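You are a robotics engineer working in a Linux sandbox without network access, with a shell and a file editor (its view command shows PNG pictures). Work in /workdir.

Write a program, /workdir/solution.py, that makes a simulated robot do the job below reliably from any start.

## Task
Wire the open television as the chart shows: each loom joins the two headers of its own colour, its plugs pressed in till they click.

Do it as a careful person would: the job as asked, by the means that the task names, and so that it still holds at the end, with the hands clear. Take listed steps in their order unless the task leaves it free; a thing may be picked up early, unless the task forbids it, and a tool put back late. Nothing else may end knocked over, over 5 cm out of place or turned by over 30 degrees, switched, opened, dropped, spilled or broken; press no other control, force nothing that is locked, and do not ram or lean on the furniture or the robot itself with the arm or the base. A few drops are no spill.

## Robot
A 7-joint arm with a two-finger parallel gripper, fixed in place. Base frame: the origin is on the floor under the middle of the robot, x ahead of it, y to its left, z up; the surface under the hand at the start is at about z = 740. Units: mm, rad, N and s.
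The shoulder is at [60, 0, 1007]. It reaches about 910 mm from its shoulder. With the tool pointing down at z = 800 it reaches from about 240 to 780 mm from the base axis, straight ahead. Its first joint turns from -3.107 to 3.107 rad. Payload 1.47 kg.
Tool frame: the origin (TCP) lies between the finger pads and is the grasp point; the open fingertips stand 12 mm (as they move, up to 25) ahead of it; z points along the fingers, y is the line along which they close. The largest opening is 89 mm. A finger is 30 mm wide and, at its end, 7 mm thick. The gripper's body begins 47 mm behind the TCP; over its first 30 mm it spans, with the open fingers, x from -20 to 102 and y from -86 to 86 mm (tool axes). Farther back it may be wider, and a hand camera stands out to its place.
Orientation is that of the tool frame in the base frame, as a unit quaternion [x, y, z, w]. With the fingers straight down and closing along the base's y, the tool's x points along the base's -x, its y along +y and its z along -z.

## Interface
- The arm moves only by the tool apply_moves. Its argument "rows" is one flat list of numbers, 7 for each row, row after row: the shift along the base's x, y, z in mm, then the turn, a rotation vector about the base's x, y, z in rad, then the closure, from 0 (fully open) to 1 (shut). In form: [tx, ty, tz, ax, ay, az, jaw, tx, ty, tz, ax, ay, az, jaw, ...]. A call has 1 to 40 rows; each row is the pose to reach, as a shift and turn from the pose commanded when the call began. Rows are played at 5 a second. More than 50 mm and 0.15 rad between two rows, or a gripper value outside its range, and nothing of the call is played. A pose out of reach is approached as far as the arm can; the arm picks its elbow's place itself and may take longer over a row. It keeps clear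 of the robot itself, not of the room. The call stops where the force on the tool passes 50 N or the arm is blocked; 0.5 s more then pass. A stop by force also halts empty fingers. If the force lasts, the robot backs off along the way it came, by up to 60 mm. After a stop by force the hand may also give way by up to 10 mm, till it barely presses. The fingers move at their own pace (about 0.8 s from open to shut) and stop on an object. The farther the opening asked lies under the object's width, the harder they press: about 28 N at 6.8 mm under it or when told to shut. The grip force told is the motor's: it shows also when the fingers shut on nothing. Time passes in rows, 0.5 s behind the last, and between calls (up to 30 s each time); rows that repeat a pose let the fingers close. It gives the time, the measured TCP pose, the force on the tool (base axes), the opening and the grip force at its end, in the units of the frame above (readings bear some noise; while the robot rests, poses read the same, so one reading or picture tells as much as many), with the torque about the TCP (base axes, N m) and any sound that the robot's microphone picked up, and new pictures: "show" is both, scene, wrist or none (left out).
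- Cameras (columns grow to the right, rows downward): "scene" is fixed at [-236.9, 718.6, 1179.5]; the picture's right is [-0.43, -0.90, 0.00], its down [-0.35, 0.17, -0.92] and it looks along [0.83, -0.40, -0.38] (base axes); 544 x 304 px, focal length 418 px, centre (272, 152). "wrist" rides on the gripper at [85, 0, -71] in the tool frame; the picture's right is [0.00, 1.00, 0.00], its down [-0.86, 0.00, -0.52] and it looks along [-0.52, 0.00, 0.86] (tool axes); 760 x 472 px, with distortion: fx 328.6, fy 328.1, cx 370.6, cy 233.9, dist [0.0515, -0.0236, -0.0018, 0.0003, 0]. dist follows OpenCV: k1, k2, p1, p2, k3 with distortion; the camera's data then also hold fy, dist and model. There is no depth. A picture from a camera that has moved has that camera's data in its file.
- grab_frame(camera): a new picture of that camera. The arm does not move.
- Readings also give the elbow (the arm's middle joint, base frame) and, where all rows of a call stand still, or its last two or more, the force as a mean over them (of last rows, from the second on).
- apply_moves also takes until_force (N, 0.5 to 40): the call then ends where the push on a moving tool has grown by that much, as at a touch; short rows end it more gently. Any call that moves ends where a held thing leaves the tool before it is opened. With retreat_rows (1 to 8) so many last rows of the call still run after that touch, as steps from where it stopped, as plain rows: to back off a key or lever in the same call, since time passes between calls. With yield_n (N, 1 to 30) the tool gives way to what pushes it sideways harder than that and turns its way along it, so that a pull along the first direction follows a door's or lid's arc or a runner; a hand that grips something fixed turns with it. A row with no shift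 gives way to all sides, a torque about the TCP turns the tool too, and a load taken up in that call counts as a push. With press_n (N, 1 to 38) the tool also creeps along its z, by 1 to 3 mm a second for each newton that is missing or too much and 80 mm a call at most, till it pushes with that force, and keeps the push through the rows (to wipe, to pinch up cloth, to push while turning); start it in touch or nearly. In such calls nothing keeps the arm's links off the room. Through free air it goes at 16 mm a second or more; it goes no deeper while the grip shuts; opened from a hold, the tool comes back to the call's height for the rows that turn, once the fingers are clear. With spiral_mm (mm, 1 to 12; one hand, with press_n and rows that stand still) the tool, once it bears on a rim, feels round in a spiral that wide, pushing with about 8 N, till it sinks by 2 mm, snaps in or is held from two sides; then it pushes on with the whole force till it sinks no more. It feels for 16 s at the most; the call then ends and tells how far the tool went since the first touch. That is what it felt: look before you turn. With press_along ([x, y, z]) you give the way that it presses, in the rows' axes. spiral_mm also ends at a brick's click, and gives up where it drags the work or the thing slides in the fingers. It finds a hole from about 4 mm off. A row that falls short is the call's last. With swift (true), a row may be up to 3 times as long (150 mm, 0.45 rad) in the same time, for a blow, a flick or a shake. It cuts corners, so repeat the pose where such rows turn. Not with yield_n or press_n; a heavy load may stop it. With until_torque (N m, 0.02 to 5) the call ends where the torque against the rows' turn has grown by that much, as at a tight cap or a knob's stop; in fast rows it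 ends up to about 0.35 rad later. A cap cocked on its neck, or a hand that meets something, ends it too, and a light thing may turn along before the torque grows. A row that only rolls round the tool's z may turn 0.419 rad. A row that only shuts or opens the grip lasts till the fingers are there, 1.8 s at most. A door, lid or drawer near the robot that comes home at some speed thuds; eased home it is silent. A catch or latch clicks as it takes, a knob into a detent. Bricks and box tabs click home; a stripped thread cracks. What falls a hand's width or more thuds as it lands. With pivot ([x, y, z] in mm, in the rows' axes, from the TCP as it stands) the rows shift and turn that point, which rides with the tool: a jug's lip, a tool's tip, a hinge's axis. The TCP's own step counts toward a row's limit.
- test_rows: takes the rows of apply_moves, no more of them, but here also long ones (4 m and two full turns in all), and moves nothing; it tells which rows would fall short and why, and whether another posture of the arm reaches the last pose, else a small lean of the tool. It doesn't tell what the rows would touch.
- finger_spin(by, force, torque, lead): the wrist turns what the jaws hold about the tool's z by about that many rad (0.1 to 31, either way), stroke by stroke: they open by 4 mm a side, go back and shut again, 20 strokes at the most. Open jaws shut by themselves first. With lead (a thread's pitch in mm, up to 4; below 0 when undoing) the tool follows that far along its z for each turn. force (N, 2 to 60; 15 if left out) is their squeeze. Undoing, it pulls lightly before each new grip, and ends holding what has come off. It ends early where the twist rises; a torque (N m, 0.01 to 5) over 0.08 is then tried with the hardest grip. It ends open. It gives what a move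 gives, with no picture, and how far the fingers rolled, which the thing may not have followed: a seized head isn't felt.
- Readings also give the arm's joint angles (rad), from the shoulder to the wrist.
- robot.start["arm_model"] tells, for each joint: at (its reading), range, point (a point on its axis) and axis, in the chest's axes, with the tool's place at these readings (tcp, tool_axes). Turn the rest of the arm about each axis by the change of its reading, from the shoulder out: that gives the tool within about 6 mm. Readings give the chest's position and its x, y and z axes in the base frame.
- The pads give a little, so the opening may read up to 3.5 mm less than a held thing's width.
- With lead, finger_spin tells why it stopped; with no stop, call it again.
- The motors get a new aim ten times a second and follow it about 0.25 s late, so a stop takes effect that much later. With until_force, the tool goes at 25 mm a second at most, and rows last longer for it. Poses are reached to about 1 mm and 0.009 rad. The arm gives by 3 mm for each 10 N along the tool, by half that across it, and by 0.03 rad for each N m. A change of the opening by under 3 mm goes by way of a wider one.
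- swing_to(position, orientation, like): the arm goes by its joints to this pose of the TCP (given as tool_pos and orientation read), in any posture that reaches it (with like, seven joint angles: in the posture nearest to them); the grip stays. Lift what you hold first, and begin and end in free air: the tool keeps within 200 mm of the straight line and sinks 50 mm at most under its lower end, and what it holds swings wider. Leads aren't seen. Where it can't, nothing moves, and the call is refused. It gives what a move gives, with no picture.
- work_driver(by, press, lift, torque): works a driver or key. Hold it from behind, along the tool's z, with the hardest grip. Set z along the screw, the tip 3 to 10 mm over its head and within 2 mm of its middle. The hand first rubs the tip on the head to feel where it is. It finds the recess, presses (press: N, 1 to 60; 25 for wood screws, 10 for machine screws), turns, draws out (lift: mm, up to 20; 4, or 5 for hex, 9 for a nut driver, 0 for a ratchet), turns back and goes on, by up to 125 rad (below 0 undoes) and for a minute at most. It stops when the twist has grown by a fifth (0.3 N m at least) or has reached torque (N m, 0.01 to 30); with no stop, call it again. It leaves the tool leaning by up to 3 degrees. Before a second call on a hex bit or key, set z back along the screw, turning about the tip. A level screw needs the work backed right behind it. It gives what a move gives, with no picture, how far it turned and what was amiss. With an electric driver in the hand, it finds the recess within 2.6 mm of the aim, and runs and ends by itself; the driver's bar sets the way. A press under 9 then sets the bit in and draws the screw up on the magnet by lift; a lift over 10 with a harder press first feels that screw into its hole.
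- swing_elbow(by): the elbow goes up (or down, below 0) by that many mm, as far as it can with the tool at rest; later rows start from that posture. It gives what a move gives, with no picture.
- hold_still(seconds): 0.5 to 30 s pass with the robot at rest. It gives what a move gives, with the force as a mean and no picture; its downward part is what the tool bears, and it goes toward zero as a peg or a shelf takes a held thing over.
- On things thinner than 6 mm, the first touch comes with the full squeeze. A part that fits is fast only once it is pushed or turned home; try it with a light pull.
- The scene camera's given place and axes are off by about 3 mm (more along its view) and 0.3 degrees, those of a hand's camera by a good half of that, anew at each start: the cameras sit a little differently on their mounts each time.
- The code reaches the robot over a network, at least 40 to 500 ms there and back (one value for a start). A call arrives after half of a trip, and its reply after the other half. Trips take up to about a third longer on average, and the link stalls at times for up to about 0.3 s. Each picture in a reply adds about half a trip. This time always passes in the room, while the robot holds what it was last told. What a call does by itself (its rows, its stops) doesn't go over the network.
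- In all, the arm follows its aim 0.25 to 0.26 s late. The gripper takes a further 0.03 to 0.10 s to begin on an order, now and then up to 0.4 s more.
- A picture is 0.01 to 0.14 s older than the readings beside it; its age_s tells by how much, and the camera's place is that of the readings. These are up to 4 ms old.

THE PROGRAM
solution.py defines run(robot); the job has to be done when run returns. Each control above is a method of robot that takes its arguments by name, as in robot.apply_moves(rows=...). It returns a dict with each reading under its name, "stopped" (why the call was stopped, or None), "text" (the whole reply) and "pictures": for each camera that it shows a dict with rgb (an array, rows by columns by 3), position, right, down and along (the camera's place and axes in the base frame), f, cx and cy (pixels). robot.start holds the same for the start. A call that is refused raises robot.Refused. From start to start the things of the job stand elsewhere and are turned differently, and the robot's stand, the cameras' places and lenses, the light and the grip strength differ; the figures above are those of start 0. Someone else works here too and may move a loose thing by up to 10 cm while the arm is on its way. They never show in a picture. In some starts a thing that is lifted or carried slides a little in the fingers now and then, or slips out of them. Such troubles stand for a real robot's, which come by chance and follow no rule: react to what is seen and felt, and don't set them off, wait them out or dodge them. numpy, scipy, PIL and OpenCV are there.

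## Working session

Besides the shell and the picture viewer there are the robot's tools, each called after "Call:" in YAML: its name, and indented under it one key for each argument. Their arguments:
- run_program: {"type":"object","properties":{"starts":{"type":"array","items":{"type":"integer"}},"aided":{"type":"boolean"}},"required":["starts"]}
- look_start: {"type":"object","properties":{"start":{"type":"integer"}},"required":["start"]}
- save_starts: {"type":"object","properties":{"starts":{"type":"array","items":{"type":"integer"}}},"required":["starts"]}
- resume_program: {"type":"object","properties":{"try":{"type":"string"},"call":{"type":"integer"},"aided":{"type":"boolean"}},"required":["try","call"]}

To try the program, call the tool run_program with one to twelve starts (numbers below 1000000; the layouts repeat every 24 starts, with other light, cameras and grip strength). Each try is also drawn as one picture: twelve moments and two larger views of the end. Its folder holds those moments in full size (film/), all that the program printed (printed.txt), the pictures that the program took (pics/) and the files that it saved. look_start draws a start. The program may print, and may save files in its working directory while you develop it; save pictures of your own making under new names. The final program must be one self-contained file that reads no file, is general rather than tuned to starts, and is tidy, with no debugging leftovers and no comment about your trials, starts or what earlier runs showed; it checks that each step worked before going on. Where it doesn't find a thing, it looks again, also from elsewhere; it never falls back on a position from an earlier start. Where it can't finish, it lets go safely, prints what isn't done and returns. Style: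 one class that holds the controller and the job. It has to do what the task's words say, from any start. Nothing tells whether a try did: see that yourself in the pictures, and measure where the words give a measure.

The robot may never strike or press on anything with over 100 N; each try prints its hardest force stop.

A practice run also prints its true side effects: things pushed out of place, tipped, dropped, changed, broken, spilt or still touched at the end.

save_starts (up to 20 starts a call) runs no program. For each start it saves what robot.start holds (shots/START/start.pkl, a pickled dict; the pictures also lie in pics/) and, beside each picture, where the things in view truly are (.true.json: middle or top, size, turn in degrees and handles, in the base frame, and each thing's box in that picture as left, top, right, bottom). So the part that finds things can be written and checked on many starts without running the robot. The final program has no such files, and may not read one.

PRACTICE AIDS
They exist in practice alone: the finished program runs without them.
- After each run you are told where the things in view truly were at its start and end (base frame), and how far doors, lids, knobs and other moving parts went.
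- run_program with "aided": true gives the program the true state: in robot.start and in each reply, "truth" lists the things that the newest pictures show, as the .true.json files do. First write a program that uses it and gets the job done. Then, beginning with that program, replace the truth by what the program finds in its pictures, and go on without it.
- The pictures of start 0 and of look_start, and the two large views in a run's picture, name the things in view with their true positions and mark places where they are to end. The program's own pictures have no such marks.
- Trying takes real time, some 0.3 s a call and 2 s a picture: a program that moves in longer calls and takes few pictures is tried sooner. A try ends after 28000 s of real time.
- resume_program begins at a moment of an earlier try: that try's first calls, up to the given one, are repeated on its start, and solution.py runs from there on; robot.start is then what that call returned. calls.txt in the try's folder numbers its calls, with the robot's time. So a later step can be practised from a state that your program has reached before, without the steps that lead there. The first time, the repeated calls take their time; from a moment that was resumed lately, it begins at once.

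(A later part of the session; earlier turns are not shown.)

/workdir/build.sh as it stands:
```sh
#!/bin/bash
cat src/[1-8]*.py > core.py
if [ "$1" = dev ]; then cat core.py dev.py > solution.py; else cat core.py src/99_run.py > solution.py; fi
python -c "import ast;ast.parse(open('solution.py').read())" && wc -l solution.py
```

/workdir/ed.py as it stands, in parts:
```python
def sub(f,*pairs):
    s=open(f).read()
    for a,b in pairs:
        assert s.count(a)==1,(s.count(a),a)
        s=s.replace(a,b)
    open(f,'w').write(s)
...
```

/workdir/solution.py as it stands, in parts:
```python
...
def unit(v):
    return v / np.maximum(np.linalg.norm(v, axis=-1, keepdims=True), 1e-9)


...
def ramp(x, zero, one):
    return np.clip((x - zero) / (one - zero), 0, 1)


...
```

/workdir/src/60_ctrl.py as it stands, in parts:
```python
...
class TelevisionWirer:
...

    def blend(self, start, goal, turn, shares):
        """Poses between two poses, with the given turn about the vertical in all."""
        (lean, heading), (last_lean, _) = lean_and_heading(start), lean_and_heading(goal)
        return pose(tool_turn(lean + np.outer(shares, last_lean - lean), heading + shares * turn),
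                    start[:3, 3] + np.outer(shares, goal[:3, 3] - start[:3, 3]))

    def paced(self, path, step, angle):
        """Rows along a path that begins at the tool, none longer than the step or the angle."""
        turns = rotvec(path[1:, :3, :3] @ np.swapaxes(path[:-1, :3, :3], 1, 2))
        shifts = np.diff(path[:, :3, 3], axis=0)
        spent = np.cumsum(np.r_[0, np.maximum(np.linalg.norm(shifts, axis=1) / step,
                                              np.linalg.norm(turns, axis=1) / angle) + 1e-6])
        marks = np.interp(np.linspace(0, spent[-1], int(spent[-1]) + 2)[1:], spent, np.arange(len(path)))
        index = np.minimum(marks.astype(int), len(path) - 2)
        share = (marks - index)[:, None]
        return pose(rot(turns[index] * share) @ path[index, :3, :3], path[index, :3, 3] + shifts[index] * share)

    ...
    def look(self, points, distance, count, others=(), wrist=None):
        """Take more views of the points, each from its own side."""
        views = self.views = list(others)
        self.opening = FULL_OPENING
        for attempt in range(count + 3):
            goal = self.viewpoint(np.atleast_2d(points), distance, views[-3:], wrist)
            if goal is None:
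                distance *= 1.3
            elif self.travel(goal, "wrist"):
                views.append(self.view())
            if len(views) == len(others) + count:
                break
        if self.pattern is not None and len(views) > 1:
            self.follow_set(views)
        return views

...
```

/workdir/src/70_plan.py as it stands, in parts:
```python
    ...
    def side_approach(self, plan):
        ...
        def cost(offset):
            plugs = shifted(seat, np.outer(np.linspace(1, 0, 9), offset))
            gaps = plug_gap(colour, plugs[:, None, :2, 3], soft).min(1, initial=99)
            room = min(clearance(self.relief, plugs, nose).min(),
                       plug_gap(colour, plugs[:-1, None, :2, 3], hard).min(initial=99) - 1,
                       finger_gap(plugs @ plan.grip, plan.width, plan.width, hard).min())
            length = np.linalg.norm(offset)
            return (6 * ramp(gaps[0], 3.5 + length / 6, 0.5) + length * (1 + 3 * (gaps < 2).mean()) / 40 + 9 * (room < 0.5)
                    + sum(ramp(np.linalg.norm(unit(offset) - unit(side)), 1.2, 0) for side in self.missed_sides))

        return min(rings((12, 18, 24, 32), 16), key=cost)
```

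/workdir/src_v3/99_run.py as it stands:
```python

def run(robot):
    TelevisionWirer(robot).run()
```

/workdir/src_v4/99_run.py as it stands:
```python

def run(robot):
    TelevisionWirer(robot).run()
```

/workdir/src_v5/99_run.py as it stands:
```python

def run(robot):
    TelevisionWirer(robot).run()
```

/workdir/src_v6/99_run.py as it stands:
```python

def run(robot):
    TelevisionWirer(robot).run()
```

```bash
cd /workdir && cat > /tmp/e.py <<'EOF'
from ed import *
sub('src/70_plan.py', ("""            return (6 * ramp(gaps[0], 3.5 + length / 6, 0.5) + length * (1 + 3 * (gaps < 2).mean()) / 40 + 9 * (room < 0.5)
                    + sum(ramp(np.linalg.norm(unit(offset) - unit(side)), 1.2, 0) for side in self.missed_sides))
""", """            tried = sum(ramp(np.linalg.norm(unit(offset) - unit(side)), 1.2, 0) for side in self.missed_sides)
            return (6 * ramp(gaps[0], 3.5 + length / 6, 0.5) + length * (1 + 3 * (gaps < 2).mean()) / 40
                    + 9 * (room < 0.5) + tried)
"""))
sub('src/60_ctrl.py', ("for attempt in range(count + 3):", "for _ in range(count + 3):"),
 ("    def blend(self, start, goal, turn, shares):", "    @staticmethod\n    def blend(start, goal, turn, shares):"),
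 ("    def paced(self, path, step, angle):", "    @staticmethod\n    def paced(path, step, angle):"))
EOF
./py /tmp/e.py; ./build.sh; python lint.py; awk 'length>120' solution.py; cat src/35_colour.py src/40_plug.py src/45_lead.py src/50_grip.py src/55_rod.py; free -m; nproc
```

```text
1698 solution.py
unused __init__
undefined {'refusal'}
def board_pattern(views, frame):
    """The fine pattern that the views show on the boards of a set at this pose, and how well they show it."""
    places = carry(frame, level_patch(*PATTERN_PATCH))
    total, weight = 0, 0
    for view in views:
        pixels, sight = project(view, places), view.camera[:3, 3] - places
        logs = np.log(sample(view.rgb, pixels).mean(2) + 15)
        fine = cv2.GaussianBlur(logs, (0, 0), 1) - cv2.GaussianBlur(logs, (0, 0), 4)
        sharp = ramp(sight[..., 2] / dot(sight, sight), 1 / 550, 1 / 250)
        sharp *= cv2.erode(sample(view.seen, pixels), np.ones((15, 15)))
        total, weight = total + sharp * fine / (abs(fine) + 0.08), weight + sharp
    return np.float32(total / np.maximum(weight, 1)), np.float32(np.minimum(weight, 1))


def match_pattern(model, views, frame):
    """The set's pose, near the given one, at which the views show its pattern best, and how well they do."""
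    pattern, weight = board_pattern(views, frame)
    padded, size, best = np.pad(pattern, 40), np.array(model.shape[::-1]), 0.0
    for step in (0.5, 0.1):
        angles = best + step * np.arange(-6, 7)
        turned = (cv2.warpAffine(model, cv2.getRotationMatrix2D(size // 2.0, -angle, 1), size, flags=cv2.INTER_CUBIC)
                  for angle in angles)
        scores = [cv2.matchTemplate(padded, one, cv2.TM_CCORR) for one in turned]
        best, score = max(zip(angles, scores), key=lambda one: one[1].max())
    match = score.max() / (np.linalg.norm(model * weight) * np.linalg.norm(pattern[model != 0]) + 1)
    return frame @ pose(about("z", np.radians(best)), (*peak(score, PATTERN_PATCH[-1]), 0)), match


def mat_colour(views):
    """The colour that the mat has in the views."""
    places = np.vstack([grid(np.arange(-200, 201, 10), (-145, 145), (MAT_Z,)),
                        grid((-260, -230, 230, 260), np.arange(-70, 71, 10), (MAT_Z,))])
    pixels = [project(view, places) for view in views]
    return np.median(np.vstack([sample(view.rgb, at)[sample(view.seen, at) > 0.9]
                                for view, at in zip(views, pixels)]), 0)


def develop(view, balance, table):
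    """Add to a view its edges, its dark specks and each pixel's likeness to each loom."""
    rgb = view.rgb - np.maximum(view.rgb - 205, 0) - 50 * np.log(1 - np.maximum(view.rgb - 205, 0) / 52)
    rgb *= balance
    places = grid(np.arange(-440, 441, 8), np.arange(-150, 151, 8), (MAT_Z,))
    boards = inside(places, GREEN_BOARDS[0], -5) | inside(places, POWER_BOARD, -5)
    places[boards, 2] = BOARD_Z
    pixels = project(view, places[boards | ~inside(places, PLATE, 15)])
    levels = sample(rgb[..., 1], pixels)[sample(view.seen, pixels) > 0.9]
    rgb *= MAT_COLOUR[1] / max(np.percentile(levels if len(levels) > 30 else rgb[..., 1], 60), 1e-3)
    logs = np.log(rgb + 0.08)
    dx, dy = cv2.Scharr(logs, -1, 1, 0) / 32, cv2.Scharr(logs, -1, 0, 1) / 32
    size = np.sqrt((dx * dx + dy * dy).mean(2)) + 1e-6
    ridge = cv2.dilate(size, np.ones((3, 3)))
    view.edges = (np.dstack([(dx * dx - dy * dy).mean(2), 2 * (dx * dy).mean(2), size * size])
                  * (view.seen / (ridge * (ridge + 0.05)))[..., None]).astype(np.float16)
    view.specks = ramp(cv2.morphologyEx(logs.max(2), cv2.MORPH_BLACKHAT, np.ones((9, 9))), 0.1, 0.6)
    view.likeness = {colour: (255 * np.array(likeness(view, rgb, colour, table))).astype(np.uint8) for colour in WIDTH}
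    view.clues = {}


def covered(view, boxes, frame=np.eye(4)):
    """A mask of the pixels that show any of the upright boxes (spans in x, y and z)."""
    mask = np.zeros(view.seen.shape, np.float32)
    for box in boxes:
        points = carry(frame, grid(np.linspace(*box[:2], 25), np.linspace(*box[2:4], 13), box[4:]))
        points = points[dot(points - view.camera[:3, 3], view.camera[:3, 2]) > 10]
        if len(points) > 2:
            cv2.fillConvexPoly(mask, cv2.convexHull(np.rint(project(view, points)).astype(np.int32)), 1)
    return mask


def likeness(view, rgb, colour, table):
    """For each pixel from 0 to 1: whether it may be of the colour, and whether it surely is a loom's."""
    hue, sat, val = hsv(rgb * 255)
    half = WIDTH[colour] / 2 + 1.7
    twins = [(x - half, x + half, y - 6.2, y + 6.2, BOARD_Z, RIM_Z) for x, y in HEADERS[colour]]
    doubt = covered(view, twins + [(*TRANSFORMER, BOARD_Z, 40)] * (colour == "yellow"))
    if colour == "white":
        red, green, blue = cv2.split(rgb / (val[..., None] + 1e-3))
        may = (ramp(red - blue, -0.16, -0.08) * ramp(red - blue, 0.36, 0.24)
               * ramp(abs(green - (red + blue) / 2), 0.2, 0.1) * ramp(val, 0.25, 0.4))
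        steel = covered(view, [(-184, 184, -112, 112, 20)]) - covered(
            view, [(*board, BOARD_Z) for board in (POWER_BOARD, *GREEN_BOARDS)])
        warmth = cv2.GaussianBlur(red - blue, (0, 0), 1)
        warmth -= np.median(np.r_[warmth[steel * may * view.seen > 0.5], np.full(3000, STEEL_WARMTH)])
        room = 1 - covered(view, [(*TABLE[:3], CHART_FOOT, 0), (TABLE[0], -CHART_HALF, *TABLE[2:], 0),
                                  (CHART_HALF, *TABLE[1:], 0)], table)
        room *= ramp(cv2.blur(may, (91, 91)), 0.2, 0.4)
        doubt += np.maximum(steel, 0) * ramp(warmth, 0.05, 0.02) + room + covered(view, [(*LABEL, MAT_Z)])
    else:
        first, low, high, last, least = HUES[colour]
        hue = (hue - first + 60) % 360 + first - 60
        may = ramp(hue, first, low) * ramp(hue, last, high) * ramp(sat, least - 0.1, least + 0.05)
        may *= ramp(val, 0.08, 0.16)
        if colour == "green":
            doubt += covered(view, [(*board, 20, BOARD_Z) for board in GREEN_BOARDS]) * ramp(val, 0.65, 0.45)
    return may, may * ramp(doubt, 1, 0)


def clues(view, colour, blur):
    """Layers that speak for a loom's part: the pixels' colour, then the edges that border on it."""
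    if colour not in view.clues:
        may, sure = view.likeness[colour] / np.float32(255)
        hidden = np.max([view.likeness[other][1] for other in WIDTH if other != colour], 0) / np.float32(255)
        view.clues = {colour: np.dstack([
            view.seen * (1.1 * sure - 0.1 - 0.9 * (1 - may) * (1 - 0.8 * hidden)),
            view.edges * cv2.dilate(cv2.blur(may, (3, 3)), np.ones((5, 5)))[..., None]])}
    if blur not in view.clues:
        view.clues = {colour: view.clues[colour], blur: cv2.GaussianBlur(view.clues[colour], (0, 0), blur)}
        view.clues[blur][..., 1:] *= np.hypot(1, 1.2 * blur)
    return view.clues[blur]


def edge_support(values, run):
    """How strongly sampled clues show an edge that runs in the given direction of the picture."""
    x, y = run[..., 0], run[..., 1]
    aligned = (values[..., 1] * (y * y - x * x) - 2 * values[..., 2] * x * y) / (x * x + y * y + 1e-6)
    return np.maximum(1.4 * aligned - 0.4 * values[..., 3], 0)


# ------------------------------------------------------------------------------------------- plugs

def box_samples(count):
    """For the three near faces and nine edges of a box seen from its positive corner: points on them."""
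    along, inner = (np.arange(count) + 0.5) / count * 1.8 - 0.9, np.linspace(-0.68, 0.68, count - 1)
    faces = [np.roll(grid((1,), inner, inner), axis, 1) for axis in range(3)]
    edges = [np.roll(grid(along, (b,), (c,)), axis, 1) for axis in range(3) for b, c in ((1, -1), (-1, 1), (1, 1))]
    return np.vstack(faces).astype(np.float32), np.vstack(edges).astype(np.float32)


def plug_boxes(colour):
    """The middle and the half sizes of a plug's body, its nose and the first bit of its lead."""
    half = WIDTH[colour] / 2
    return np.array([[(0, 0, 3), (half, 4.5, 7)], [(0, 0, -7), (half - 2, 2.6, 3)], [(0, 10, 6), (1.5, 3, 1.5)]],
                    np.float32)


def plug_corners(colour):
    return np.vstack([middle + half * grid(*[(-1, 1)] * 3) for middle, half in plug_boxes(colour)[:2]])


def plug_support(view, colour, poses, blur):
    """How well a plug at each of the poses explains the colours and the edges in a view."""
    turn = np.swapaxes(poses[:, :3, :3], 1, 2).astype(np.float32)
    offset = (poses[:, :3, 3] - view.camera[:3, 3]).astype(np.float32)
    to_pixels = (view.camera[:3, :3] @ view.lens.T).astype(np.float32)
    axes, origin = turn @ to_pixels, offset @ to_pixels
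    sight = -unit(dot(turn, offset[:, None]))
    sight = np.where(sight < 0, sight - 1e-4, sight + 1e-4)[:, None]
    runs = axes[..., :2] - axes[..., 2:] * (origin[:, :2] / origin[:, 2:])[:, None]
    scale = view.lens[0, 0] / max(np.median(origin[:, 2]), 60)
    layers = clues(view, colour, max(round(2 * blur * scale), 1) / 2)
    boxes = plug_boxes(colour)
    score = 0
    for index, (middle, half) in enumerate(boxes):
        faces, edges = BOX_SAMPLES[index > 0]
        points = middle + np.vstack([faces, edges]) * (half - 0.15) * np.sign(sight)
        pixels = points @ axes + origin[:, None]
        values = sample(layers, pixels[..., :2] / np.maximum(pixels[..., 2:], 1))
        if index:
            near, reach = (boxes[0, 0] - points) / sight, boxes[0, 1] / abs(sight)
            enter, leave = near - reach, near + reach
            values *= (np.maximum(np.maximum(enter[..., 0], enter[..., 1]), enter[..., 2]) - 0.5
                       > np.minimum(np.minimum(leave[..., 0], leave[..., 1]), leave[..., 2]))[..., None]
        colours = values[:, :len(faces), 0].reshape(len(poses), 3, -1).mean(2)
        lines = edge_support(values[:, len(faces):].reshape(len(poses), 3, -1, 4), runs[:, :, None]).mean(2)
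        score += dot(colours, 4 * half.prod() / half * abs(sight[:, 0]))
        score += dot(lines, 24 * half * np.sqrt(abs(1 - sight[:, 0] ** 2)))
    boot = ((LEAD_ROOT + (0, 1, 0) + 2.2 * unit(sight * (1, 0, 1))) @ axes)[:, 0] + origin
    return (score / (20 * WIDTH[colour] + 130)
            + 0.08 * ramp(sight[:, 0, 1], -0.1, 0.2) * (sample(view.specks, boot[:, :2] / boot[:, 2:]) - 0.3))


def plug_score(views, colour, poses, blur, relief):
    corners = carry(poses, plug_corners(colour))
    sunk = np.maximum((height_at(relief, corners) - corners[..., 2]).max(1) - 1, 0)
    support = sum(plug_support(view, colour, poses, blur) for view in views) / len(views)
    return support - 0.03 * sunk + 0.015 * (poses[:, 2, 2] - 1)


def climb(poses, score, random, spreads, brood=40):
    """Improve each pose by rounds of random steps, as wide in mm as the spreads say."""
    for spread in spreads:
        steps = random.normal(0, spread, (len(poses), brood, 6)) * random.uniform(0.3, 1.2, (len(poses), brood, 1))
        steps[:, 0] = 0
        trials = poses[:, None] @ pose(rot(steps[..., 3:] / 7), steps[..., :3])
        scores = score(trials.reshape(-1, 4, 4)).reshape(len(poses), brood)
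        best = np.take_along_axis(steps, np.argsort(-scores)[:, :5, None], 1)
        step = (0.4, 0.25, 0.15, 0.1, 0.1) @ best
        poses = poses @ pose(rot(step[:, 3:] / 7), step[:, :3])
    scores = score(poses)
    order = np.argsort(-scores)
    return poses[order], scores[order]


def fit_plug(views, colour, seeds, relief, random):
    """The plug that best explains the views, sought from the given poses, and by how much it beats one turned over."""
    views = showing(views, seeds[:, :3, 3].mean(0))
    if len(views) < 2:
        return SimpleNamespace(pose=seeds[0], score=0.0, margin=0.0)

    def at(blur):
        return lambda poses: plug_score(views, colour, poses, blur, relief)

    poses, _ = climb(climb(seeds, at(1.5), random, ())[0][:16], at(1.5), random, (1.8, 1.5, 1.2, 0.9), 24)
    flips = pose(Rotation.create_group("O").as_matrix(), 0.7 * BODY) @ pose(place=-0.7 * BODY)
    poses, _ = climb(poses[:6], at(0.8), random, (0.9, 0.7, 0.5))
    others = climb(poses[0] @ flips, at(0.8), random, (1.5, 1.1, 0.8), 24)[0][:8]
    poses, _ = climb(np.concatenate([poses[:3], others]), at(0.8), random, (0.7, 0.5, 0.4), 30)
    rivals = poses[askew(poses, poses[0]) > 0.7][:2]
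    poses, scores = climb(np.concatenate([poses[:2], rivals]), at(0.4), random, (0.5, 0.4, 0.3, 0.25, 0.2, 0.15))
    return SimpleNamespace(pose=poses[0], score=scores[0],
                           margin=scores[0] - scores[askew(poses, poses[0]) > 0.7].max(initial=0))


def any_turn(place, random, count=1200):
    """Poses round a place: turned every way, and half of them nearly upright."""
    turns = Rotation.from_quat(random.normal(size=(count, 4))).as_matrix()
    turns[::2] = rot(random.normal(0, 0.2, (count // 2, 3))) @ about("z", random.uniform(0, 2 * np.pi, count // 2))
    return pose(turns, place + random.normal(0, 1.2, (count, 3))) @ pose(place=(0, 0, -2))


def blobs(views, colour, box, relief, count):
    """The places in a box (spans in x and y) where all views show a lump of the colour."""
    ground = level_patch((np.mean(box[:2]), np.mean(box[2:]), 0), np.ptp(box[:2]) / 2, np.ptp(box[2:]) / 2, 3)
    cells = (ground + np.arange(4, 66, 3)[:, None, None, None] * UP).astype(np.float32)
    total, weight = 0, 0.5
    for view in views:
        scale = view.lens[0, 0] / max(dot(ground.mean((0, 1)) + 25 * UP - view.camera[:3, 3], view.camera[:3, 2]), 100)
        pixels = project(view, cells)
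        seen = sample(view.seen, pixels)
        total = total + seen * np.log(0.55 + 0.45 * sample(clues(view, colour, round(3 * scale))[..., 0], pixels))
        weight = weight + seen
    score = np.exp((total - 0.5) / weight) * (cells[..., 2] > height_at(relief, cells) + 3) * (weight > 2.4)
    tops = (score == ndimage.maximum_filter(score, (9, 7, 7))) & (score > 0.4)
    return cells[tops][np.argsort(-score[tops])[:count]]


BOX_SAMPLES = box_samples(4), box_samples(3)


# ------------------------------------------------------------------------------------------- leads

def lead_support(views, colour, points, runs):
    """How well a lead through each point, running the given way, explains the views: -1 to 1."""
    total, weight = np.zeros(len(points)), 0
    for view in views:
        sight = points - view.camera[:3, 3]
        scale = view.lens[0, 0] / max(dot(sight[0], view.camera[:3, 2]), 60)
        layers = clues(view, colour, max(round(0.7 * scale), 1))
        side = LEAD_RADIUS * unit(np.cross(runs, sight))
        pixels = project(view, np.stack([points, points + side, points - side, points + runs]))
        values = sample(layers, pixels[:3])
        flanks = edge_support(values[1:], pixels[3] - pixels[0])
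        seen = sample(view.seen, pixels[0])
        total = total + np.maximum(0.6 * values[0, :, 0] + 0.6 * flanks.min(0) + 0.3 * flanks.mean(0), -0.4)
        weight = weight + seen
    return total / np.maximum(weight, 2)


def trace_lead(views, colour, relief, plug, other=None):
    """Follow the lead from a plug, to the other if that is known: its points and the support for each."""
    curves = np.vstack([rings((0.13,), 6), rings((0.28, 0.5), 8)[1:]])[:, :2]
    kinks = np.vstack([curves, rings((0.8, 1.3), 10)[1:, :2]])
    points, runs, scores = carry(plug, LEAD_ROOT)[None], plug[None, :3, 1], np.zeros(1)
    body, half = plug_boxes(colour)[0]
    history = []
    for left in np.arange(LENGTH[colour] - LEAD_STEP, -LEAD_STEP / 2, -LEAD_STEP):
        at_root = not 18 < left < LENGTH[colour] - 22
        bends = kinks if at_root else curves
        effort = np.minimum(1.1 * dot(bends, bends), (0.3 if at_root else 1) * np.linalg.norm(bends, axis=1))
        side = unit(np.cross(runs, (0.01, 0.02, 1)))
        runs = unit(runs[:, None] + bends @ np.stack([side, np.cross(side, runs)], 1)).reshape(-1, 3)
        parents = np.repeat(np.arange(len(points)), len(bends))
        points = points[parents] + LEAD_STEP * runs
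        support = lead_support(views, colour, points - LEAD_STEP / 2 * runs, runs)
        sunk = np.maximum(height_at(relief, points) - points[:, 2], 0) * inside(points, MAT)
        scores = (scores[:, None] - effort).ravel() + support - 0.2 * sunk - 0.1 * runs[:, 2] ** 2
        for end in (plug, other)[:1 + (other is not None)]:
            scores -= 0.8 * (abs(carry(inverse(end), points) - body) < half).all(1)
        if other is not None:
            stub = min(left, 4)
            way = np.linalg.norm(points - carry(other, LEAD_ROOT + (0, stub, 0)), axis=1)
            scores -= 0.15 * np.maximum(way + stub - left - 2, 0)
        order = np.argsort(-scores)[:1500]
        cells = np.rint(np.column_stack([points[order] / 1.5, runs[order] * 3])) @ (307.0 ** np.arange(6))
        kept = order[np.sort(np.unique(cells, return_index=True)[1])[:150]]
        points, runs, scores = points[kept], runs[kept], scores[kept]
        history.append((points, support[kept], parents[kept]))
    path, index = [], 0
    for points, support, parents in history[::-1]:
        path.append((*points[index], support[index]))
        index = parents[index]
    path = np.array(path[::-1])
    return path[:, :3], path[:, 3]


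def well_seen(support):
    """Which points of a traced lead can be trusted."""
    return ndimage.uniform_filter1d(support, 7) > 0.3


def plugs_at_end(lead, random, count=4000):
    """Poses that a plug may have at the end of a traced lead."""
    index = random.integers(len(lead) - 5, len(lead), count)
    back = unit(unit(lead[index - 2] - lead[index])
                + random.normal(0, 1, (count, 3)) * random.choice((0.2, 0.6), (count, 1)))
    up = UP + random.normal(0, 1, (count, 3)) * random.choice((0.25, 5), (count, 1))
    across = unit(np.cross(back, up))
    roots = lead[index] - back * random.uniform(0, 8, (count, 1))
    return pose(np.stack([across, back, np.cross(across, back)], -1), roots) @ pose(place=-LEAD_ROOT)


def find_loom(views, colour, box, seated, relief, random):
    """A loom's loose plugs and its lead, given the plugs that are seated; `sure` if all fits together."""
    found = []

    def consider(seeds):
        plug = fit_plug(views, colour, seeds, relief, random)
        if plug.score > 0.3 and all(apart(plug.pose, seat) > 11 for seat in seated):
            ranked = sorted(found + [plug], key=lambda one: -one.score)
            found[:] = [one for rank, one in enumerate(ranked)
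                        if all(apart(one.pose, better.pose) > 11 for better in ranked[:rank])]

    def joined(plugs):
        ends = seated + [plug.pose for plug in plugs]
        lead, support = trace_lead(views, colour, relief, *ends)
        least = min([plug.score for plug in plugs] + [1])
        worst = ndimage.uniform_filter1d(support, 12).min()
        run = unit(lead[-1] - lead[-3])
        guess = pose(about("z", np.arctan2(run[0], -run[1])), lead[-1] + 4 * run)
        score = least + 0.5 * support.mean() + 0.3 * worst
        sure = len(ends) == 2 and least > 0.42 and support.mean() > 0.4 and worst > 0 and score > 0.9
        return SimpleNamespace(plugs=ends[len(seated):], ends=(ends + [guess])[:2], lead=lead, support=support,
                               unclear=[plug.pose for plug in plugs if plug.margin < 0.035], score=score, sure=sure,
                               likely=sure or bool(seated) or score > 0.8 + 0.25 * inside(lead[0], PLATE, 5))

    loose = 2 - len(seated)
    if not loose:
        return joined([])
    for place in blobs(views, colour, box, relief, 4):
        if all(np.linalg.norm(place - seat[:3, 3]) > 14 for seat in seated) and sum(
                plug.score > 0.75 for plug in found) < loose:
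            consider(any_turn(place, random))
    if not seated and not found:
        return None
    best = joined(found[:loose])
    if best.sure and best.score > 1.2:
        return best
    first = found[:loose - 1]
    half = joined(first)
    consider(plugs_at_end(half.lead, random))
    whole = [joined(first + [plug]) for plug in found[:3] if all(apart(plug.pose, one.pose) > 11 for one in first)]
    return max([loom for loom in whole if loom.sure] or [half], key=lambda loom: loom.score)


# ------------------------------------------------------------------------------------------- holds

def seat_pose(colour, header, way):
    """The pose of a plug that is home in a header, its lead toward the chart (way 0) or away (way 1)."""
    return pose(about("z", np.pi * way), (*HEADERS[colour][header], SEAT_Z))


def heading_of(plug):
    """The turn about the vertical that a plug would have if it were stood up the shortest way."""
    return np.arctan2(plug[..., 1, 0] - plug[..., 0, 1], plug[..., 0, 0] + plug[..., 1, 1])


def plug_points(colour, plug):
    return carry(plug, grid(np.linspace(-0.5, 0.5, 7) * WIDTH[colour], (-4.5, 0, 4.5), (-8, -4, 3, 10)))


def side_grips():
    """Ways to hold a plug by its narrow sides: the tool's pose in the plug's frame, and a cost for each."""
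    side, pitch, shift, depth = grid((1, -1), np.radians(np.arange(-45, 46, 7.5)), np.arange(-9, 10, 3),
                                     (1, 3, 5.5)).T
    grips = (pose(about("x", pitch) @ about("z", side * np.pi / 2) @ DOWN, BODY)
             @ pose(place=np.column_stack([-shift, 0 * shift, depth - TIP])))
    face = carry(inverse(grips), BODY + grid((0,), np.linspace(-4, 4, 5), np.linspace(-6.5, 6.5, 14)))
    held = ((abs(face[..., 0]) < 13) & (face[..., 2] < TIP)).mean(1)
    cost = 10 * np.maximum(0.7 - held, 0) + (shift / 9) ** 2 + 0.1 * abs(depth - 3)
    return grips, cost


def face_grips(colour):
    """Ways to hold a plug by its broad faces, beside its lead, as one must if it lies on its side; and costs."""
    side, roll, shift, depth = grid((0, np.pi), np.radians(np.arange(-52.5, 53, 7.5)), np.arange(-18, 19, 3),
                                    (-3, 0, 3, 6)).T
    grips = (pose(about("y", roll) @ about("z", side) @ DOWN, LEAD_ROOT * UP)
             @ pose(place=np.column_stack([-shift, 0 * shift, depth - TIP])))
    face = carry(inverse(grips), BODY + grid(np.arange(1 - WIDTH[colour], WIDTH[colour]) / 2, (0,),
                                             np.arange(-13, 14) / 2))
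    area = ((abs(face[..., 0]) < 14) & (face[..., 2] < TIP)).sum(1) / 4
    good = (area > 12) & ((abs(shift) == 18) | (depth == -3))
    return grips[good], 2 + 50 / area[good]


def lead_picks(point, run):
    """Tool poses that pinch a lead at a point, and a cost for each."""
    across = unit(np.cross(run, UP))
    side, roll, pitch, depth = grid((0, np.pi), np.arange(-0.75, 0.8, 0.25), (-0.6, -0.3, 0, 0.3, 0.6), (1, 3, 5)).T
    turns = np.column_stack([run, across, np.cross(run, across)]) @ about("x", roll) @ about("y", pitch)
    picks = pose(turns @ about("z", side), point) @ pose(place=np.outer(depth - TIP, UP))
    return picks, 2 * ramp(depth, 4, 1) + abs(pitch)


def plug_gap(colour, place, points):
    """How far, seen from above, the points lie from a plug that stands square at a place."""
    return np.linalg.norm(np.maximum(abs(points[..., :2] - place) - (WIDTH[colour] / 2, 4.5), 0), axis=-1)


def finger_gap(tools, inner, opening, points):
    """For each tool pose, how far the points stay off the fingers as these come down and close in."""
    points = points[np.linalg.norm(points - carry(tools, (0, 0, TIP)).mean(0), axis=1) < 65]
    if not len(points):
        return np.full(len(tools), 50.0)
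    local = (points - tools[:, None, :3, 3]).astype(np.float32) @ tools[:, :3, :3].astype(np.float32)
    x, y, z = abs(local[..., 0]), abs(local[..., 1]), local[..., 2]
    return np.min([np.maximum(np.maximum(x - half, z - front), np.maximum(inner / 2 - y, y - outer)).min(1)
                   for half, _, outer, _, front in finger_sections(opening)[:3]], 0)


# ------------------------------------------------------------------------------- how a lead bends

def rest_shape(loom, plug):
    """A loom as a flat chain of links from one of its plugs to the other, in the first one's frame."""
    first, last = loom.ends
    joints = np.vstack([carry(first, [LEAD_ROOT * UP, LEAD_ROOT]), loom.lead[2:-2:3],
                        carry(last, [LEAD_ROOT, LEAD_ROOT * UP])])
    frame = plug[:3, :3] if plug[2, 2] < -0.5 else about("z", heading_of(plug))
    links = np.diff(joints[::1 if plug is first else -1], axis=0) @ frame
    links[0] = (0, LEAD_ROOT[1], 0)
    return unit(links * (1, 1, 0)) * np.linalg.norm(links, axis=1, keepdims=True)


def bend(links, pulls=None, ways=None):
    """Shapes of a loom held at its first plug: in each the lead's points, the far plug and the strain.

    The far plug is either pulled (by forces told in its own weight) or led along ways of poses.
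    """
    count, lengths = len(links), np.linalg.norm(links, axis=1)
    supple = np.r_[0, lengths[1:-1], 0]
    give = (supple[1:] + supple[:-1]) / 2
    differ = np.diff(np.eye(count), axis=0)
    free = slice(1, None if ways is None else -1)
    ease = np.zeros((count, count))
    ease[free, free] = np.linalg.inv((differ.T / give @ differ + 0.007 * np.eye(count))[free, free])
    far_plug = about("z", np.arctan2(links[-1, 1], links[-1, 0]) + np.pi / 2)
    turns = np.tile(np.eye(3), (len(pulls if ways is None else ways), count, 1, 1))
    for index in range(30 if ways is None else ways.shape[1]):
        if ways is not None:
            turns[:, -1] = ways[:, index, :3, :3] @ far_plug.T
        bent = dot(turns, links[:, None])
        kinks = rotvec(turns[:, 1:] @ np.swapaxes(turns[:, :-1], -1, -2))
        torques = -differ.T / give @ kinks
        if ways is None:
            forces = pulls[:, None] * (PLUG_WEIGHT + LEAD_WEIGHT * np.cumsum(supple[::-1])[::-1, None] * UP)
        else:
            miss = ways[:, index, :3, 3] - (bent + np.cross(ease @ torques, bent)).sum(1)
            spread = np.swapaxes(bent, 1, 2) @ ease @ bent
            yielding = (np.einsum("nii", spread)[:, None, None] + 100) * np.eye(3) - spread
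            forces = np.swapaxes(np.linalg.solve(yielding, miss[..., None]), 1, 2)
        steps = ease @ (torques + np.cross(bent, forces))
        turns = rot(steps / np.maximum(abs(steps).max((1, 2), keepdims=True) / 0.3, 1)) @ turns
    joints = np.cumsum(dot(turns, links[:, None]), 1)
    marks = np.interp(np.arange(LEAD_STEP, supple.sum() + 1, LEAD_STEP), np.cumsum(supple[:-1]), np.arange(count - 1))
    leads = np.maximum(1 - abs(marks[:, None] - np.arange(count)), 0) @ joints
    return leads, pose(turns[:, -1] @ far_plug, joints[:, -1]), dot(kinks, kinks) @ (1 / give)


def hanging_arc(links, pull=(0, 0, 0)):
    """Where the held plug is, seen from the far one, as that goes from lying under a pull to hanging."""
    borne = np.linspace(0, 1, 13)[:, None] ** 2
    return -bend(links, pulls=(1 - borne) * pull - borne * UP)[1][:, :3, 3]


def swing(anchor, start, goal, shares, over=False):
    """Places on a raised way from start to goal that goes round the seated plug, or else high over it."""
    first, last = 0.9 * complex(*(start - anchor)[:2]), complex(*(goal - anchor)[:2])
    arc = first * (last / first) ** shares
    way = first + shares * (last - first) if over else arc
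    lift = 0.85 * np.sqrt(np.maximum(abs(arc) ** 2 - abs(way) ** 2, 0))
    return np.column_stack([anchor[0] + way.real, np.minimum(anchor[1] + way.imag, max(start[1], 115)),
                            SEAT_Z + np.maximum(HOVER + 20 * np.sin(np.pi * shares), lift)])


               total        used        free      shared  buff/cache   available
Mem:            3984         380        2888          13         955        3603
Swap:              0           0           0
2
```

```bash
cd /workdir && rm -rf src_v7 && cp -r src src_v7 && ./build.sh dev; df -h /workdir | tail -1; du -sh runs
```

```text
1765 solution.py
/dev/vda        252G   16G   66G  20% /
15G	runs
```

Call:
run_program:
  starts: [240,246,255,260,261,262,263,259,283]

```text
start 240: the program ran to its end; ended at 1054 s after 323 calls; force stops 1, the hardest at 50 N; side effects: none; picture: runs/023_start240/film.png
truly, at the start (base frame, mm): white loom middle [447.0, 655.0, 753.0]; white loom plug middle [368.0, 650.0, 757.0], turned -44.0 degrees; white loom plug middle [482.0, 684.0, 750.0], turned -143.0 degrees; red loom middle [689.0, 68.0, 752.0]; red loom plug middle [727.0, 80.0, 759.0], turned -177.0 degrees; red loom plug middle [633.0, 35.0, 751.0], turned 44.0 degrees; blue loom middle [338.0, 536.0, 756.0]; blue loom plug middle [375.0, 476.0, 757.0], turned 101.0 degrees; blue loom plug middle [370.0, 584.0, 757.0], turned 51.0 degrees; green loom middle [606.0, 55.0, 752.0]; green loom plug middle [524.0, 99.0, 750.0], turned 152.0 degrees; green loom plug middle [681.0, 8.0, 757.0], turned -39.0 degrees; yellow loom middle [301.0, 514.0, 758.0]; yellow loom plug middle [317.0, 507.0, 757.0], turned 174.0 degrees; yellow loom plug middle [350.0, 577.0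, 757.0], turned 142.0 degrees; orange loom middle [746.0, 27.0, 756.0]
truly, at the end (base frame, mm): white loom middle [599.0, 281.0, 774.0]; white loom plug middle [564.0, 314.0, 777.0], turned -46.0 degrees; white loom plug middle [637.0, 256.0, 777.0], turned 136.0 degrees; red loom middle [608.0, 396.0, 775.0]; red loom plug middle [604.0, 354.0, 777.0], turned 136.0 degrees; red loom plug middle [583.0, 457.0, 777.0], turned -42.0 degrees; blue loom middle [639.0, 304.0, 773.0]; blue loom plug middle [681.0, 283.0, 777.0], turned 137.0 degrees; blue loom plug middle [674.0, 366.0, 777.0], turned 133.0 degrees; green loom middle [578.0, 289.0, 787.0]; green loom plug middle [630.0, 206.0, 777.0], turned -45.0 degrees; green loom plug middle [497.0, 283.0, 777.0], turned -48.0 degrees; yellow loom middle [621.0, 175.0, 781.0]; yellow loom plug middle [606.0, 171.0, 777.0], turned 136.0 degrees; yellow loom plug middle [704.0, 189.0, 777.0], turned 132.0 degrees; orange loom middle [664.0, 217.0, 786.0]
SEATED 12 at 1054.4
real 2003 s, in calls 1747 s, cpu 181 MB 352

start 246: the program ran to its end; ended at 1169 s after 346 calls; force stops 0; side effects: none; picture: runs/023_start246/film.png
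truly, at the start (base frame, mm): white loom middle [394.0, 496.0, 755.0]; white loom plug middle [358.0, 507.0, 757.0], turned -169.0 degrees; white loom plug middle [383.0, 565.0, 757.0], turned -158.0 degrees; red loom middle [733.0, 140.0, 755.0]; red loom plug middle [770.0, 170.0, 757.0], turned 41.0 degrees; blue loom middle [331.0, 522.0, 754.0]; blue loom plug middle [339.0, 510.0, 757.0], turned -136.0 degrees; blue loom plug middle [363.0, 570.0, 757.0], turned 75.0 degrees; green loom middle [712.0, 45.0, 761.0]; green loom plug middle [705.0, -73.0, 750.0], turned -16.0 degrees; green loom plug middle [650.0, 117.0, 757.0], turned -43.0 degrees; yellow loom middle [311.0, 533.0, 758.0]; yellow loom plug middle [289.0, 510.0, 757.0], turned 138.0 degrees; yellow loom plug middle [317.0, 625.0, 757.0], turned -158.0 degrees; orange loom middle [842.0, 88.0, 753.0]; orange loom plug middle [863.0, 140.0, 757.0], turned -98.0 degrees
truly, at the end (base frame, mm): white loom middle [570.0, 366.0, 783.0]; white loom plug middle [583.0, 300.0, 777.0], turned -43.0 degrees; white loom plug middle [511.0, 357.0, 777.0], turned -44.0 degrees; red loom middle [538.0, 448.0, 776.0]; red loom plug middle [551.0, 397.0, 777.0], turned -47.0 degrees; red loom plug middle [529.0, 500.0, 777.0], turned 131.0 degrees; blue loom middle [641.0, 361.0, 778.0]; blue loom plug middle [620.0, 410.0, 777.0], turned -47.0 degrees; blue loom plug middle [627.0, 326.0, 777.0], turned 137.0 degrees; green loom middle [471.0, 255.0, 774.0]; green loom plug middle [443.0, 327.0, 777.0], turned 136.0 degrees; green loom plug middle [576.0, 250.0, 777.0], turned 138.0 degrees; yellow loom middle [582.0, 183.0, 776.0]; yellow loom plug middle [552.0, 215.0, 777.0], turned 131.0 degrees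; yellow loom plug middle [650.0, 232.0, 777.0], turned 139.0 degrees; orange loom middle [589.0, 291.0, 779.0]
SEATED 12 at 1169.2
real 2045 s, in calls 1758 s, cpu 208 MB 371

start 255: the program ran to its end; ended at 1003 s after 304 calls; force stops 0; side effects: none; picture: runs/023_start255/film.png
truly, at the start (base frame, mm): white loom middle [273.0, 631.0, 755.0]; white loom plug middle [321.0, 550.0, 757.0], turned -27.0 degrees; red loom middle [673.0, 113.0, 753.0]; red loom plug middle [657.0, 51.0, 757.0], turned 163.0 degrees; red loom plug middle [699.0, 170.0, 757.0], turned -39.0 degrees; blue loom middle [270.0, 552.0, 753.0]; blue loom plug middle [268.0, 510.0, 757.0], turned 123.0 degrees; blue loom plug middle [291.0, 574.0, 757.0], turned -103.0 degrees; green loom middle [699.0, 73.0, 752.0]; green loom plug middle [689.0, -16.0, 757.0], turned 131.0 degrees; green loom plug middle [736.0, 183.0, 757.0], turned -152.0 degrees; yellow loom middle [250.0, 493.0, 765.0]; yellow loom plug middle [317.0, 478.0, 757.0], turned 55.0 degrees; yellow loom plug middle [209.0, 455.0, 757.0], turned -65.0 degrees; orange loom middle [761.0, 64.0, 753.0]; orange loom plug middle [715.0, 21.0, 760.0], turned 177.0 degrees
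truly, at the end (base frame, mm): white loom middle [467.0, 334.0, 785.0]; white loom plug middle [440.0, 358.0, 777.0], turned -46.0 degrees; white loom plug middle [512.0, 300.0, 777.0], turned 133.0 degrees; red loom middle [465.0, 455.0, 770.0]; red loom plug middle [479.0, 398.0, 777.0], turned 135.0 degrees; red loom plug middle [458.0, 501.0, 777.0], turned -43.0 degrees; blue loom middle [537.0, 376.0, 773.0]; blue loom plug middle [556.0, 327.0, 777.0], turned 135.0 degrees; blue loom plug middle [549.0, 410.0, 777.0], turned -45.0 degrees; green loom middle [420.0, 296.0, 770.0]; green loom plug middle [372.0, 327.0, 777.0], turned 134.0 degrees; green loom plug middle [505.0, 250.0, 777.0], turned 134.0 degrees; yellow loom middle [520.0, 187.0, 785.0]; yellow loom plug middle [481.0, 215.0, 777.0], turned 140.0 degrees; yellow loom plug middle [580.0, 233.0, 777.0], turned 132.0 degrees; orange loom middle [490.0, 275.0, 779.0]
SEATED 12 at 1003.0
real 1808 s, in calls 1566 s, cpu 177 MB 356

start 260: the program ran to its end; ended at 1337 s after 421 calls; force stops 0; side effects: none; picture: runs/023_start260/film.png
truly, at the start (base frame, mm): white loom middle [395.0, 218.0, 755.0]; white loom plug middle [362.0, 160.0, 757.0], turned 89.0 degrees; white loom plug middle [428.0, 301.0, 757.0], turned 111.0 degrees; red loom middle [448.0, -358.0, 755.0]; red loom plug middle [401.0, -429.0, 757.0], turned -19.0 degrees; red loom plug middle [515.0, -374.0, 757.0], turned 31.0 degrees; blue loom middle [448.0, 198.0, 755.0]; blue loom plug middle [451.0, 171.0, 757.0], turned 126.0 degrees; blue loom plug middle [509.0, 196.0, 757.0], turned 26.0 degrees; green loom middle [465.0, -454.0, 754.0]; green loom plug middle [376.0, -498.0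, 757.0], turned -123.0 degrees; green loom plug middle [550.0, -391.0, 757.0], turned 84.0 degrees; yellow loom middle [412.0, 154.0, 785.0]; yellow loom plug middle [356.0, 106.0, 757.0], turned -66.0 degrees; yellow loom plug middle [480.0, 175.0, 758.0], turned 116.0 degrees; orange loom middle [469.0, -466.0, 752.0]
truly, at the end (base frame, mm): white loom middle [466.0, -107.0, 787.0]; white loom plug middle [474.0, -150.0, 777.0], turned 90.0 degrees; white loom plug middle [464.0, -58.0, 777.0], turned 91.0 degrees; red loom middle [592.0, -23.0, 772.0]; red loom plug middle [578.0, 30.0, 777.0], turned -94.0 degrees; red loom plug middle [520.0, -58.0, 777.0], turned -91.0 degrees; blue loom middle [594.0, -138.0, 772.0]; blue loom plug middle [578.0, -98.0, 777.0], turned -88.0 degrees; blue loom plug middle [524.0, -162.0, 777.0], turned -92.0 degrees; green loom middle [412.0, -103.0, 772.0]; green loom plug middle [394.0, -32.0, 777.0], turned 90.0 degrees; green loom plug middle [434.0, -180.0, 777.0], turned -89.0 degrees; yellow loom middle [452.0, -204.0, 787.0]; yellow loom plug middle [474.0, -245.0, 777.0], turned 86.0 degrees; yellow loom plug middle [392.0, -188.0, 777.0], turned -91.0 degrees; orange loom middle [459.0, -181.0, 782.0]
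SEATED 12 at 1337.4
real 2314 s, in calls 1980 s, cpu 259 MB 402

start 261: the program ran to its end; ended at 978 s after 296 calls; force stops 0; side effects: none; picture: runs/023_start261/film.png
truly, at the start (base frame, mm): white loom middle [274.0, 596.0, 757.0]; white loom plug middle [222.0, 649.0, 757.0], turned -42.0 degrees; white loom plug middle [315.0, 554.0, 757.0], turned 176.0 degrees; red loom middle [626.0, 114.0, 765.0]; red loom plug middle [587.0, 51.0, 757.0], turned -15.0 degrees; red loom plug middle [628.0, 170.0, 757.0], turned -170.0 degrees; blue loom middle [198.0, 552.0, 753.0]; blue loom plug middle [197.0, 510.0, 757.0], turned 134.0 degrees; blue loom plug middle [222.0, 569.0, 757.0], turned -54.0 degrees; green loom middle [718.0, 106.0, 753.0]; green loom plug middle [747.0, 150.0, 757.0], turned -10.0 degrees; green loom plug middle [757.0, 38.0, 757.0], turned 128.0 degrees; yellow loom middle [89.0, 429.0, 751.0]; yellow loom plug middle [103.0, 394.0, 751.0], turned -171.0 degrees; orange loom middle [725.0, 229.0, 753.0]; orange loom plug middle [669.0, 178.0, 757.0], turned 23.0 degrees
truly, at the end (base frame, mm): white loom middle [388.0, 321.0, 774.0]; white loom plug middle [442.0, 300.0, 777.0], turned 137.0 degrees; white loom plug middle [369.0, 358.0, 777.0], turned -45.0 degrees; red loom middle [400.0, 446.0, 786.0]; red loom plug middle [388.0, 501.0, 777.0], turned 137.0 degrees; red loom plug middle [409.0, 398.0, 777.0], turned -42.0 degrees; blue loom middle [496.0, 359.0, 773.0]; blue loom plug middle [478.0, 410.0, 777.0], turned -47.0 degrees; blue loom plug middle [486.0, 327.0, 777.0], turned 137.0 degrees; green loom middle [360.0, 309.0, 784.0]; green loom plug middle [434.0, 251.0,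 777.0], turned -44.0 degrees; green loom plug middle [301.0, 327.0, 777.0], turned 134.0 degrees; yellow loom middle [433.0, 191.0, 775.0]; yellow loom plug middle [411.0, 215.0, 777.0], turned 131.0 degrees; yellow loom plug middle [509.0, 233.0, 777.0], turned 138.0 degrees; orange loom middle [449.0, 295.0, 774.0]
SEATED 12 at 978.1
real 1855 s, in calls 1646 s, cpu 167 MB 350

start 262: the program ran to its end; ended at 1215 s after 356 calls; force stops 0; side effects: none; picture: runs/023_start262/film.png
truly, at the start (base frame, mm): white loom middle [197.0, 476.0, 753.0]; white loom plug middle [140.0, 431.0, 750.0], turned -122.0 degrees; white loom plug middle [240.0, 512.0, 757.0], turned 24.0 degrees; red loom middle [724.0, 261.0, 758.0]; red loom plug middle [720.0, 301.0, 757.0], turned 141.0 degrees; red loom plug middle [748.0, 317.0, 750.0], turned 178.0 degrees; blue loom middle [288.0, 524.0, 760.0]; blue loom plug middle [303.0, 475.0, 757.0], turned 27.0 degrees; blue loom plug middle [328.0, 534.0, 757.0], turned 141.0 degrees; green loom middle [724.0, 59.0, 751.0]; green loom plug middle [722.0, -51.0, 757.0], turned 84.0 degrees; green loom plug middle [770.0, 149.0, 757.0], turned 43.0 degrees; yellow loom middle [271.0, 525.0, 764.0]; yellow loom plug middle [258.0, 479.0, 757.0], turned 134.0 degrees; yellow loom plug middle [285.0, 591.0, 757.0], turned -95.0 degrees; orange loom middle [641.0, -106.0, 748.0]
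truly, at the end (base frame, mm): white loom middle [509.0, 288.0, 772.0]; white loom plug middle [476.0, 322.0, 777.0], turned 134.0 degrees; white loom plug middle [547.0, 264.0, 777.0], turned -46.0 degrees; red loom middle [466.0, 387.0, 780.0]; red loom plug middle [494.0, 465.0, 777.0], turned 135.0 degrees; red loom plug middle [515.0, 362.0, 777.0], turned 133.0 degrees; blue loom middle [623.0, 353.0, 779.0]; blue loom plug middle [592.0, 291.0, 777.0], turned -44.0 degrees; blue loom plug middle [584.0, 374.0, 777.0], turned -45.0 degrees; green loom middle [500.0, 243.0, 782.0]; green loom plug middle [408.0, 291.0, 777.0], turned -47.0 degrees; green loom plug middle [541.0, 215.0, 777.0], turned 135.0 degrees; yellow loom middle [595.0, 180.0, 783.0]; yellow loom plug middle [615.0, 197.0, 777.0], turned -45.0 degrees; yellow loom plug middle [517.0, 179.0, 777.0], turned -44.0 degrees; orange loom middle [556.0, 229.0, 778.0]
SEATED 12 at 1215.2
real 2211 s, in calls 1939 s, cpu 205 MB 356

start 263: the program ran to its end; ended at 1045 s after 315 calls; force stops 0; side effects: none; picture: runs/023_start263/film.png
truly, at the start (base frame, mm): white loom middle [177.0, 370.0, 759.0]; white loom plug middle [173.0, 433.0, 757.0], turned 153.0 degrees; white loom plug middle [170.0, 383.0, 757.0], turned -116.0 degrees; red loom middle [596.0, -40.0, 759.0]; red loom plug middle [519.0, 7.0, 750.0], turned -87.0 degrees; red loom plug middle [601.0, -112.0, 750.0], turned -67.0 degrees; blue loom middle [145.0, 527.0, 757.0]; blue loom plug middle [111.0, 475.0, 757.0], turned 27.0 degrees; blue loom plug middle [149.0, 597.0, 757.0], turned -178.0 degrees; green loom middle [610.0, -35.0, 764.0]; green loom plug middle [697.0, -69.0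, 757.0], turned 43.0 degrees; green loom plug middle [566.0, -74.0, 750.0], turned -38.0 degrees; yellow loom middle [93.0, 524.0, 755.0]; yellow loom plug middle [80.0, 444.0, 751.0], turned 16.0 degrees; yellow loom plug middle [58.0, 540.0, 755.0], turned -42.0 degrees; orange loom middle [790.0, 120.0, 753.0]
truly, at the end (base frame, mm): white loom middle [430.0, 287.0, 780.0]; white loom plug middle [495.0, 271.0, 777.0], turned 133.0 degrees; white loom plug middle [423.0, 329.0, 777.0], turned 136.0 degrees; red loom middle [488.0, 447.0, 776.0]; red loom plug middle [441.0, 472.0, 777.0], turned -46.0 degrees; red loom plug middle [462.0, 369.0, 777.0], turned -47.0 degrees; blue loom middle [536.0, 341.0, 775.0]; blue loom plug middle [538.0, 298.0, 777.0], turned 133.0 degrees; blue loom plug middle [532.0, 381.0, 777.0], turned -46.0 degrees; green loom middle [400.0, 221.0, 779.0]; green loom plug middle [355.0, 298.0, 777.0], turned 137.0 degrees; green loom plug middle [487.0, 222.0, 777.0], turned 133.0 degrees; yellow loom middle [547.0, 204.0, 779.0]; yellow loom plug middle [463.0, 186.0, 777.0], turned -47.0 degrees; yellow loom plug middle [562.0, 204.0, 777.0], turned -45.0 degrees; orange loom middle [512.0, 233.0, 781.0]
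SEATED 12 at 1045.4
real 2008 s, in calls 1764 s, cpu 191 MB 378

start 259: the program ran to its end; ended at 1540 s after 439 calls; force stops 0; side effects: none; picture: runs/023_start259/film.png
truly, at the start (base frame, mm): white loom middle [334.0, 460.0, 754.0]; white loom plug middle [287.0, 434.0, 757.0], turned -12.0 degrees; white loom plug middle [342.0, 449.0, 757.0], turned 24.0 degrees; red loom middle [804.0, 43.0, 754.0]; red loom plug middle [830.0, 6.0, 757.0], turned -104.0 degrees; blue loom middle [267.0, 486.0, 755.0]; blue loom plug middle [258.0, 390.0, 757.0], turned -23.0 degrees; blue loom plug middle [262.0, 543.0, 757.0], turned 28.0 degrees; green loom middle [617.0, -157.0, 744.0]; green loom plug middle [557.0, -83.0, 750.0], turned 99.0 degrees; green loom plug middle [710.0, -194.0, 750.0], turned 175.0 degrees; yellow loom middle [190.0, 543.0, 755.0]; yellow loom plug middle [215.0, 486.0, 757.0], turned 70.0 degrees; yellow loom plug middle [243.0, 544.0, 757.0], turned 40.0 degrees; orange loom middle [823.0, 118.0, 756.0]; orange loom plug middle [827.0, 98.0, 757.0], turned 57.0 degrees
truly, at the end (base frame, mm): white loom middle [458.0, 249.0, 774.0]; white loom plug middle [434.0, 283.0, 777.0], turned 137.0 degrees; white loom plug middle [506.0, 225.0, 777.0], turned 133.0 degrees; red loom middle [468.0, 345.0, 787.0]; red loom plug middle [452.0, 426.0, 777.0], turned 138.0 degrees; red loom plug middle [473.0, 322.0, 777.0], turned 136.0 degrees; blue loom middle [530.0, 268.0, 775.0]; blue loom plug middle [543.0, 335.0, 777.0], turned 135.0 degrees; blue loom plug middle [550.0, 252.0, 777.0], turned -46.0 degrees; green loom middle [423.0, 234.0, 770.0]; green loom plug middle [499.0, 175.0, 777.0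], turned -46.0 degrees; green loom plug middle [366.0, 252.0, 777.0], turned 135.0 degrees; yellow loom middle [502.0, 110.0, 779.0]; yellow loom plug middle [574.0, 158.0, 777.0], turned 138.0 degrees; yellow loom plug middle [475.0, 140.0, 777.0], turned 137.0 degrees; orange loom middle [500.0, 149.0, 788.0]
SEATED 12 at 1539.5
real 2539 s, in calls 2219 s, cpu 258 MB 341

start 283: the program ran to its end; ended at 1300 s after 398 calls; force stops 0; side effects: none; picture: runs/023_start283/film.png
truly, at the start (base frame, mm): white loom middle [334.0, 460.0, 754.0]; white loom plug middle [287.0, 434.0, 757.0], turned -12.0 degrees; white loom plug middle [342.0, 449.0, 757.0], turned 24.0 degrees; red loom middle [804.0, 43.0, 754.0]; red loom plug middle [775.0, 49.0, 757.0], turned 103.0 degrees; red loom plug middle [830.0, 6.0, 757.0], turned -104.0 degrees; blue loom middle [267.0, 486.0, 755.0]; blue loom plug middle [258.0, 390.0, 757.0], turned -23.0 degrees; blue loom plug middle [262.0, 543.0, 757.0], turned 28.0 degrees; green loom middle [617.0, -157.0, 744.0]; green loom plug middle [557.0, -83.0, 750.0], turned 99.0 degrees; green loom plug middle [710.0, -194.0, 750.0], turned 175.0 degrees; yellow loom middle [190.0, 543.0, 755.0]; yellow loom plug middle [215.0, 486.0, 757.0], turned 70.0 degrees; yellow loom plug middle [243.0, 544.0, 757.0], turned 40.0 degrees; orange loom middle [823.0, 118.0, 756.0]
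truly, at the end (base frame, mm): white loom middle [470.0, 249.0, 777.0]; white loom plug middle [434.0, 283.0, 777.0], turned -44.0 degrees; white loom plug middle [506.0, 225.0, 777.0], turned 133.0 degrees; red loom middle [470.0, 390.0, 786.0]; red loom plug middle [452.0, 426.0, 777.0], turned 136.0 degrees; red loom plug middle [473.0, 322.0, 777.0], turned -46.0 degrees; blue loom middle [529.0, 268.0, 778.0]; blue loom plug middle [543.0, 335.0, 777.0], turned 134.0 degrees; blue loom plug middle [550.0, 252.0, 777.0], turned -46.0 degrees; green loom middle [423.0, 235.0, 771.0]; green loom plug middle [499.0, 175.0, 777.0], turned -46.0 degrees; green loom plug middle [366.0, 251.0, 777.0], turned 135.0 degrees; yellow loom middle [501.0, 110.0, 779.0]; yellow loom plug middle [573.0, 158.0, 777.0], turned 138.0 degrees; yellow loom plug middle [475.0, 140.0, 777.0], turned 137.0 degrees; orange loom middle [498.0, 159.0, 779.0]
SEATED 12 at 1300.2
real 2233 s, in calls 1947 s, cpu 236 MB 357
```

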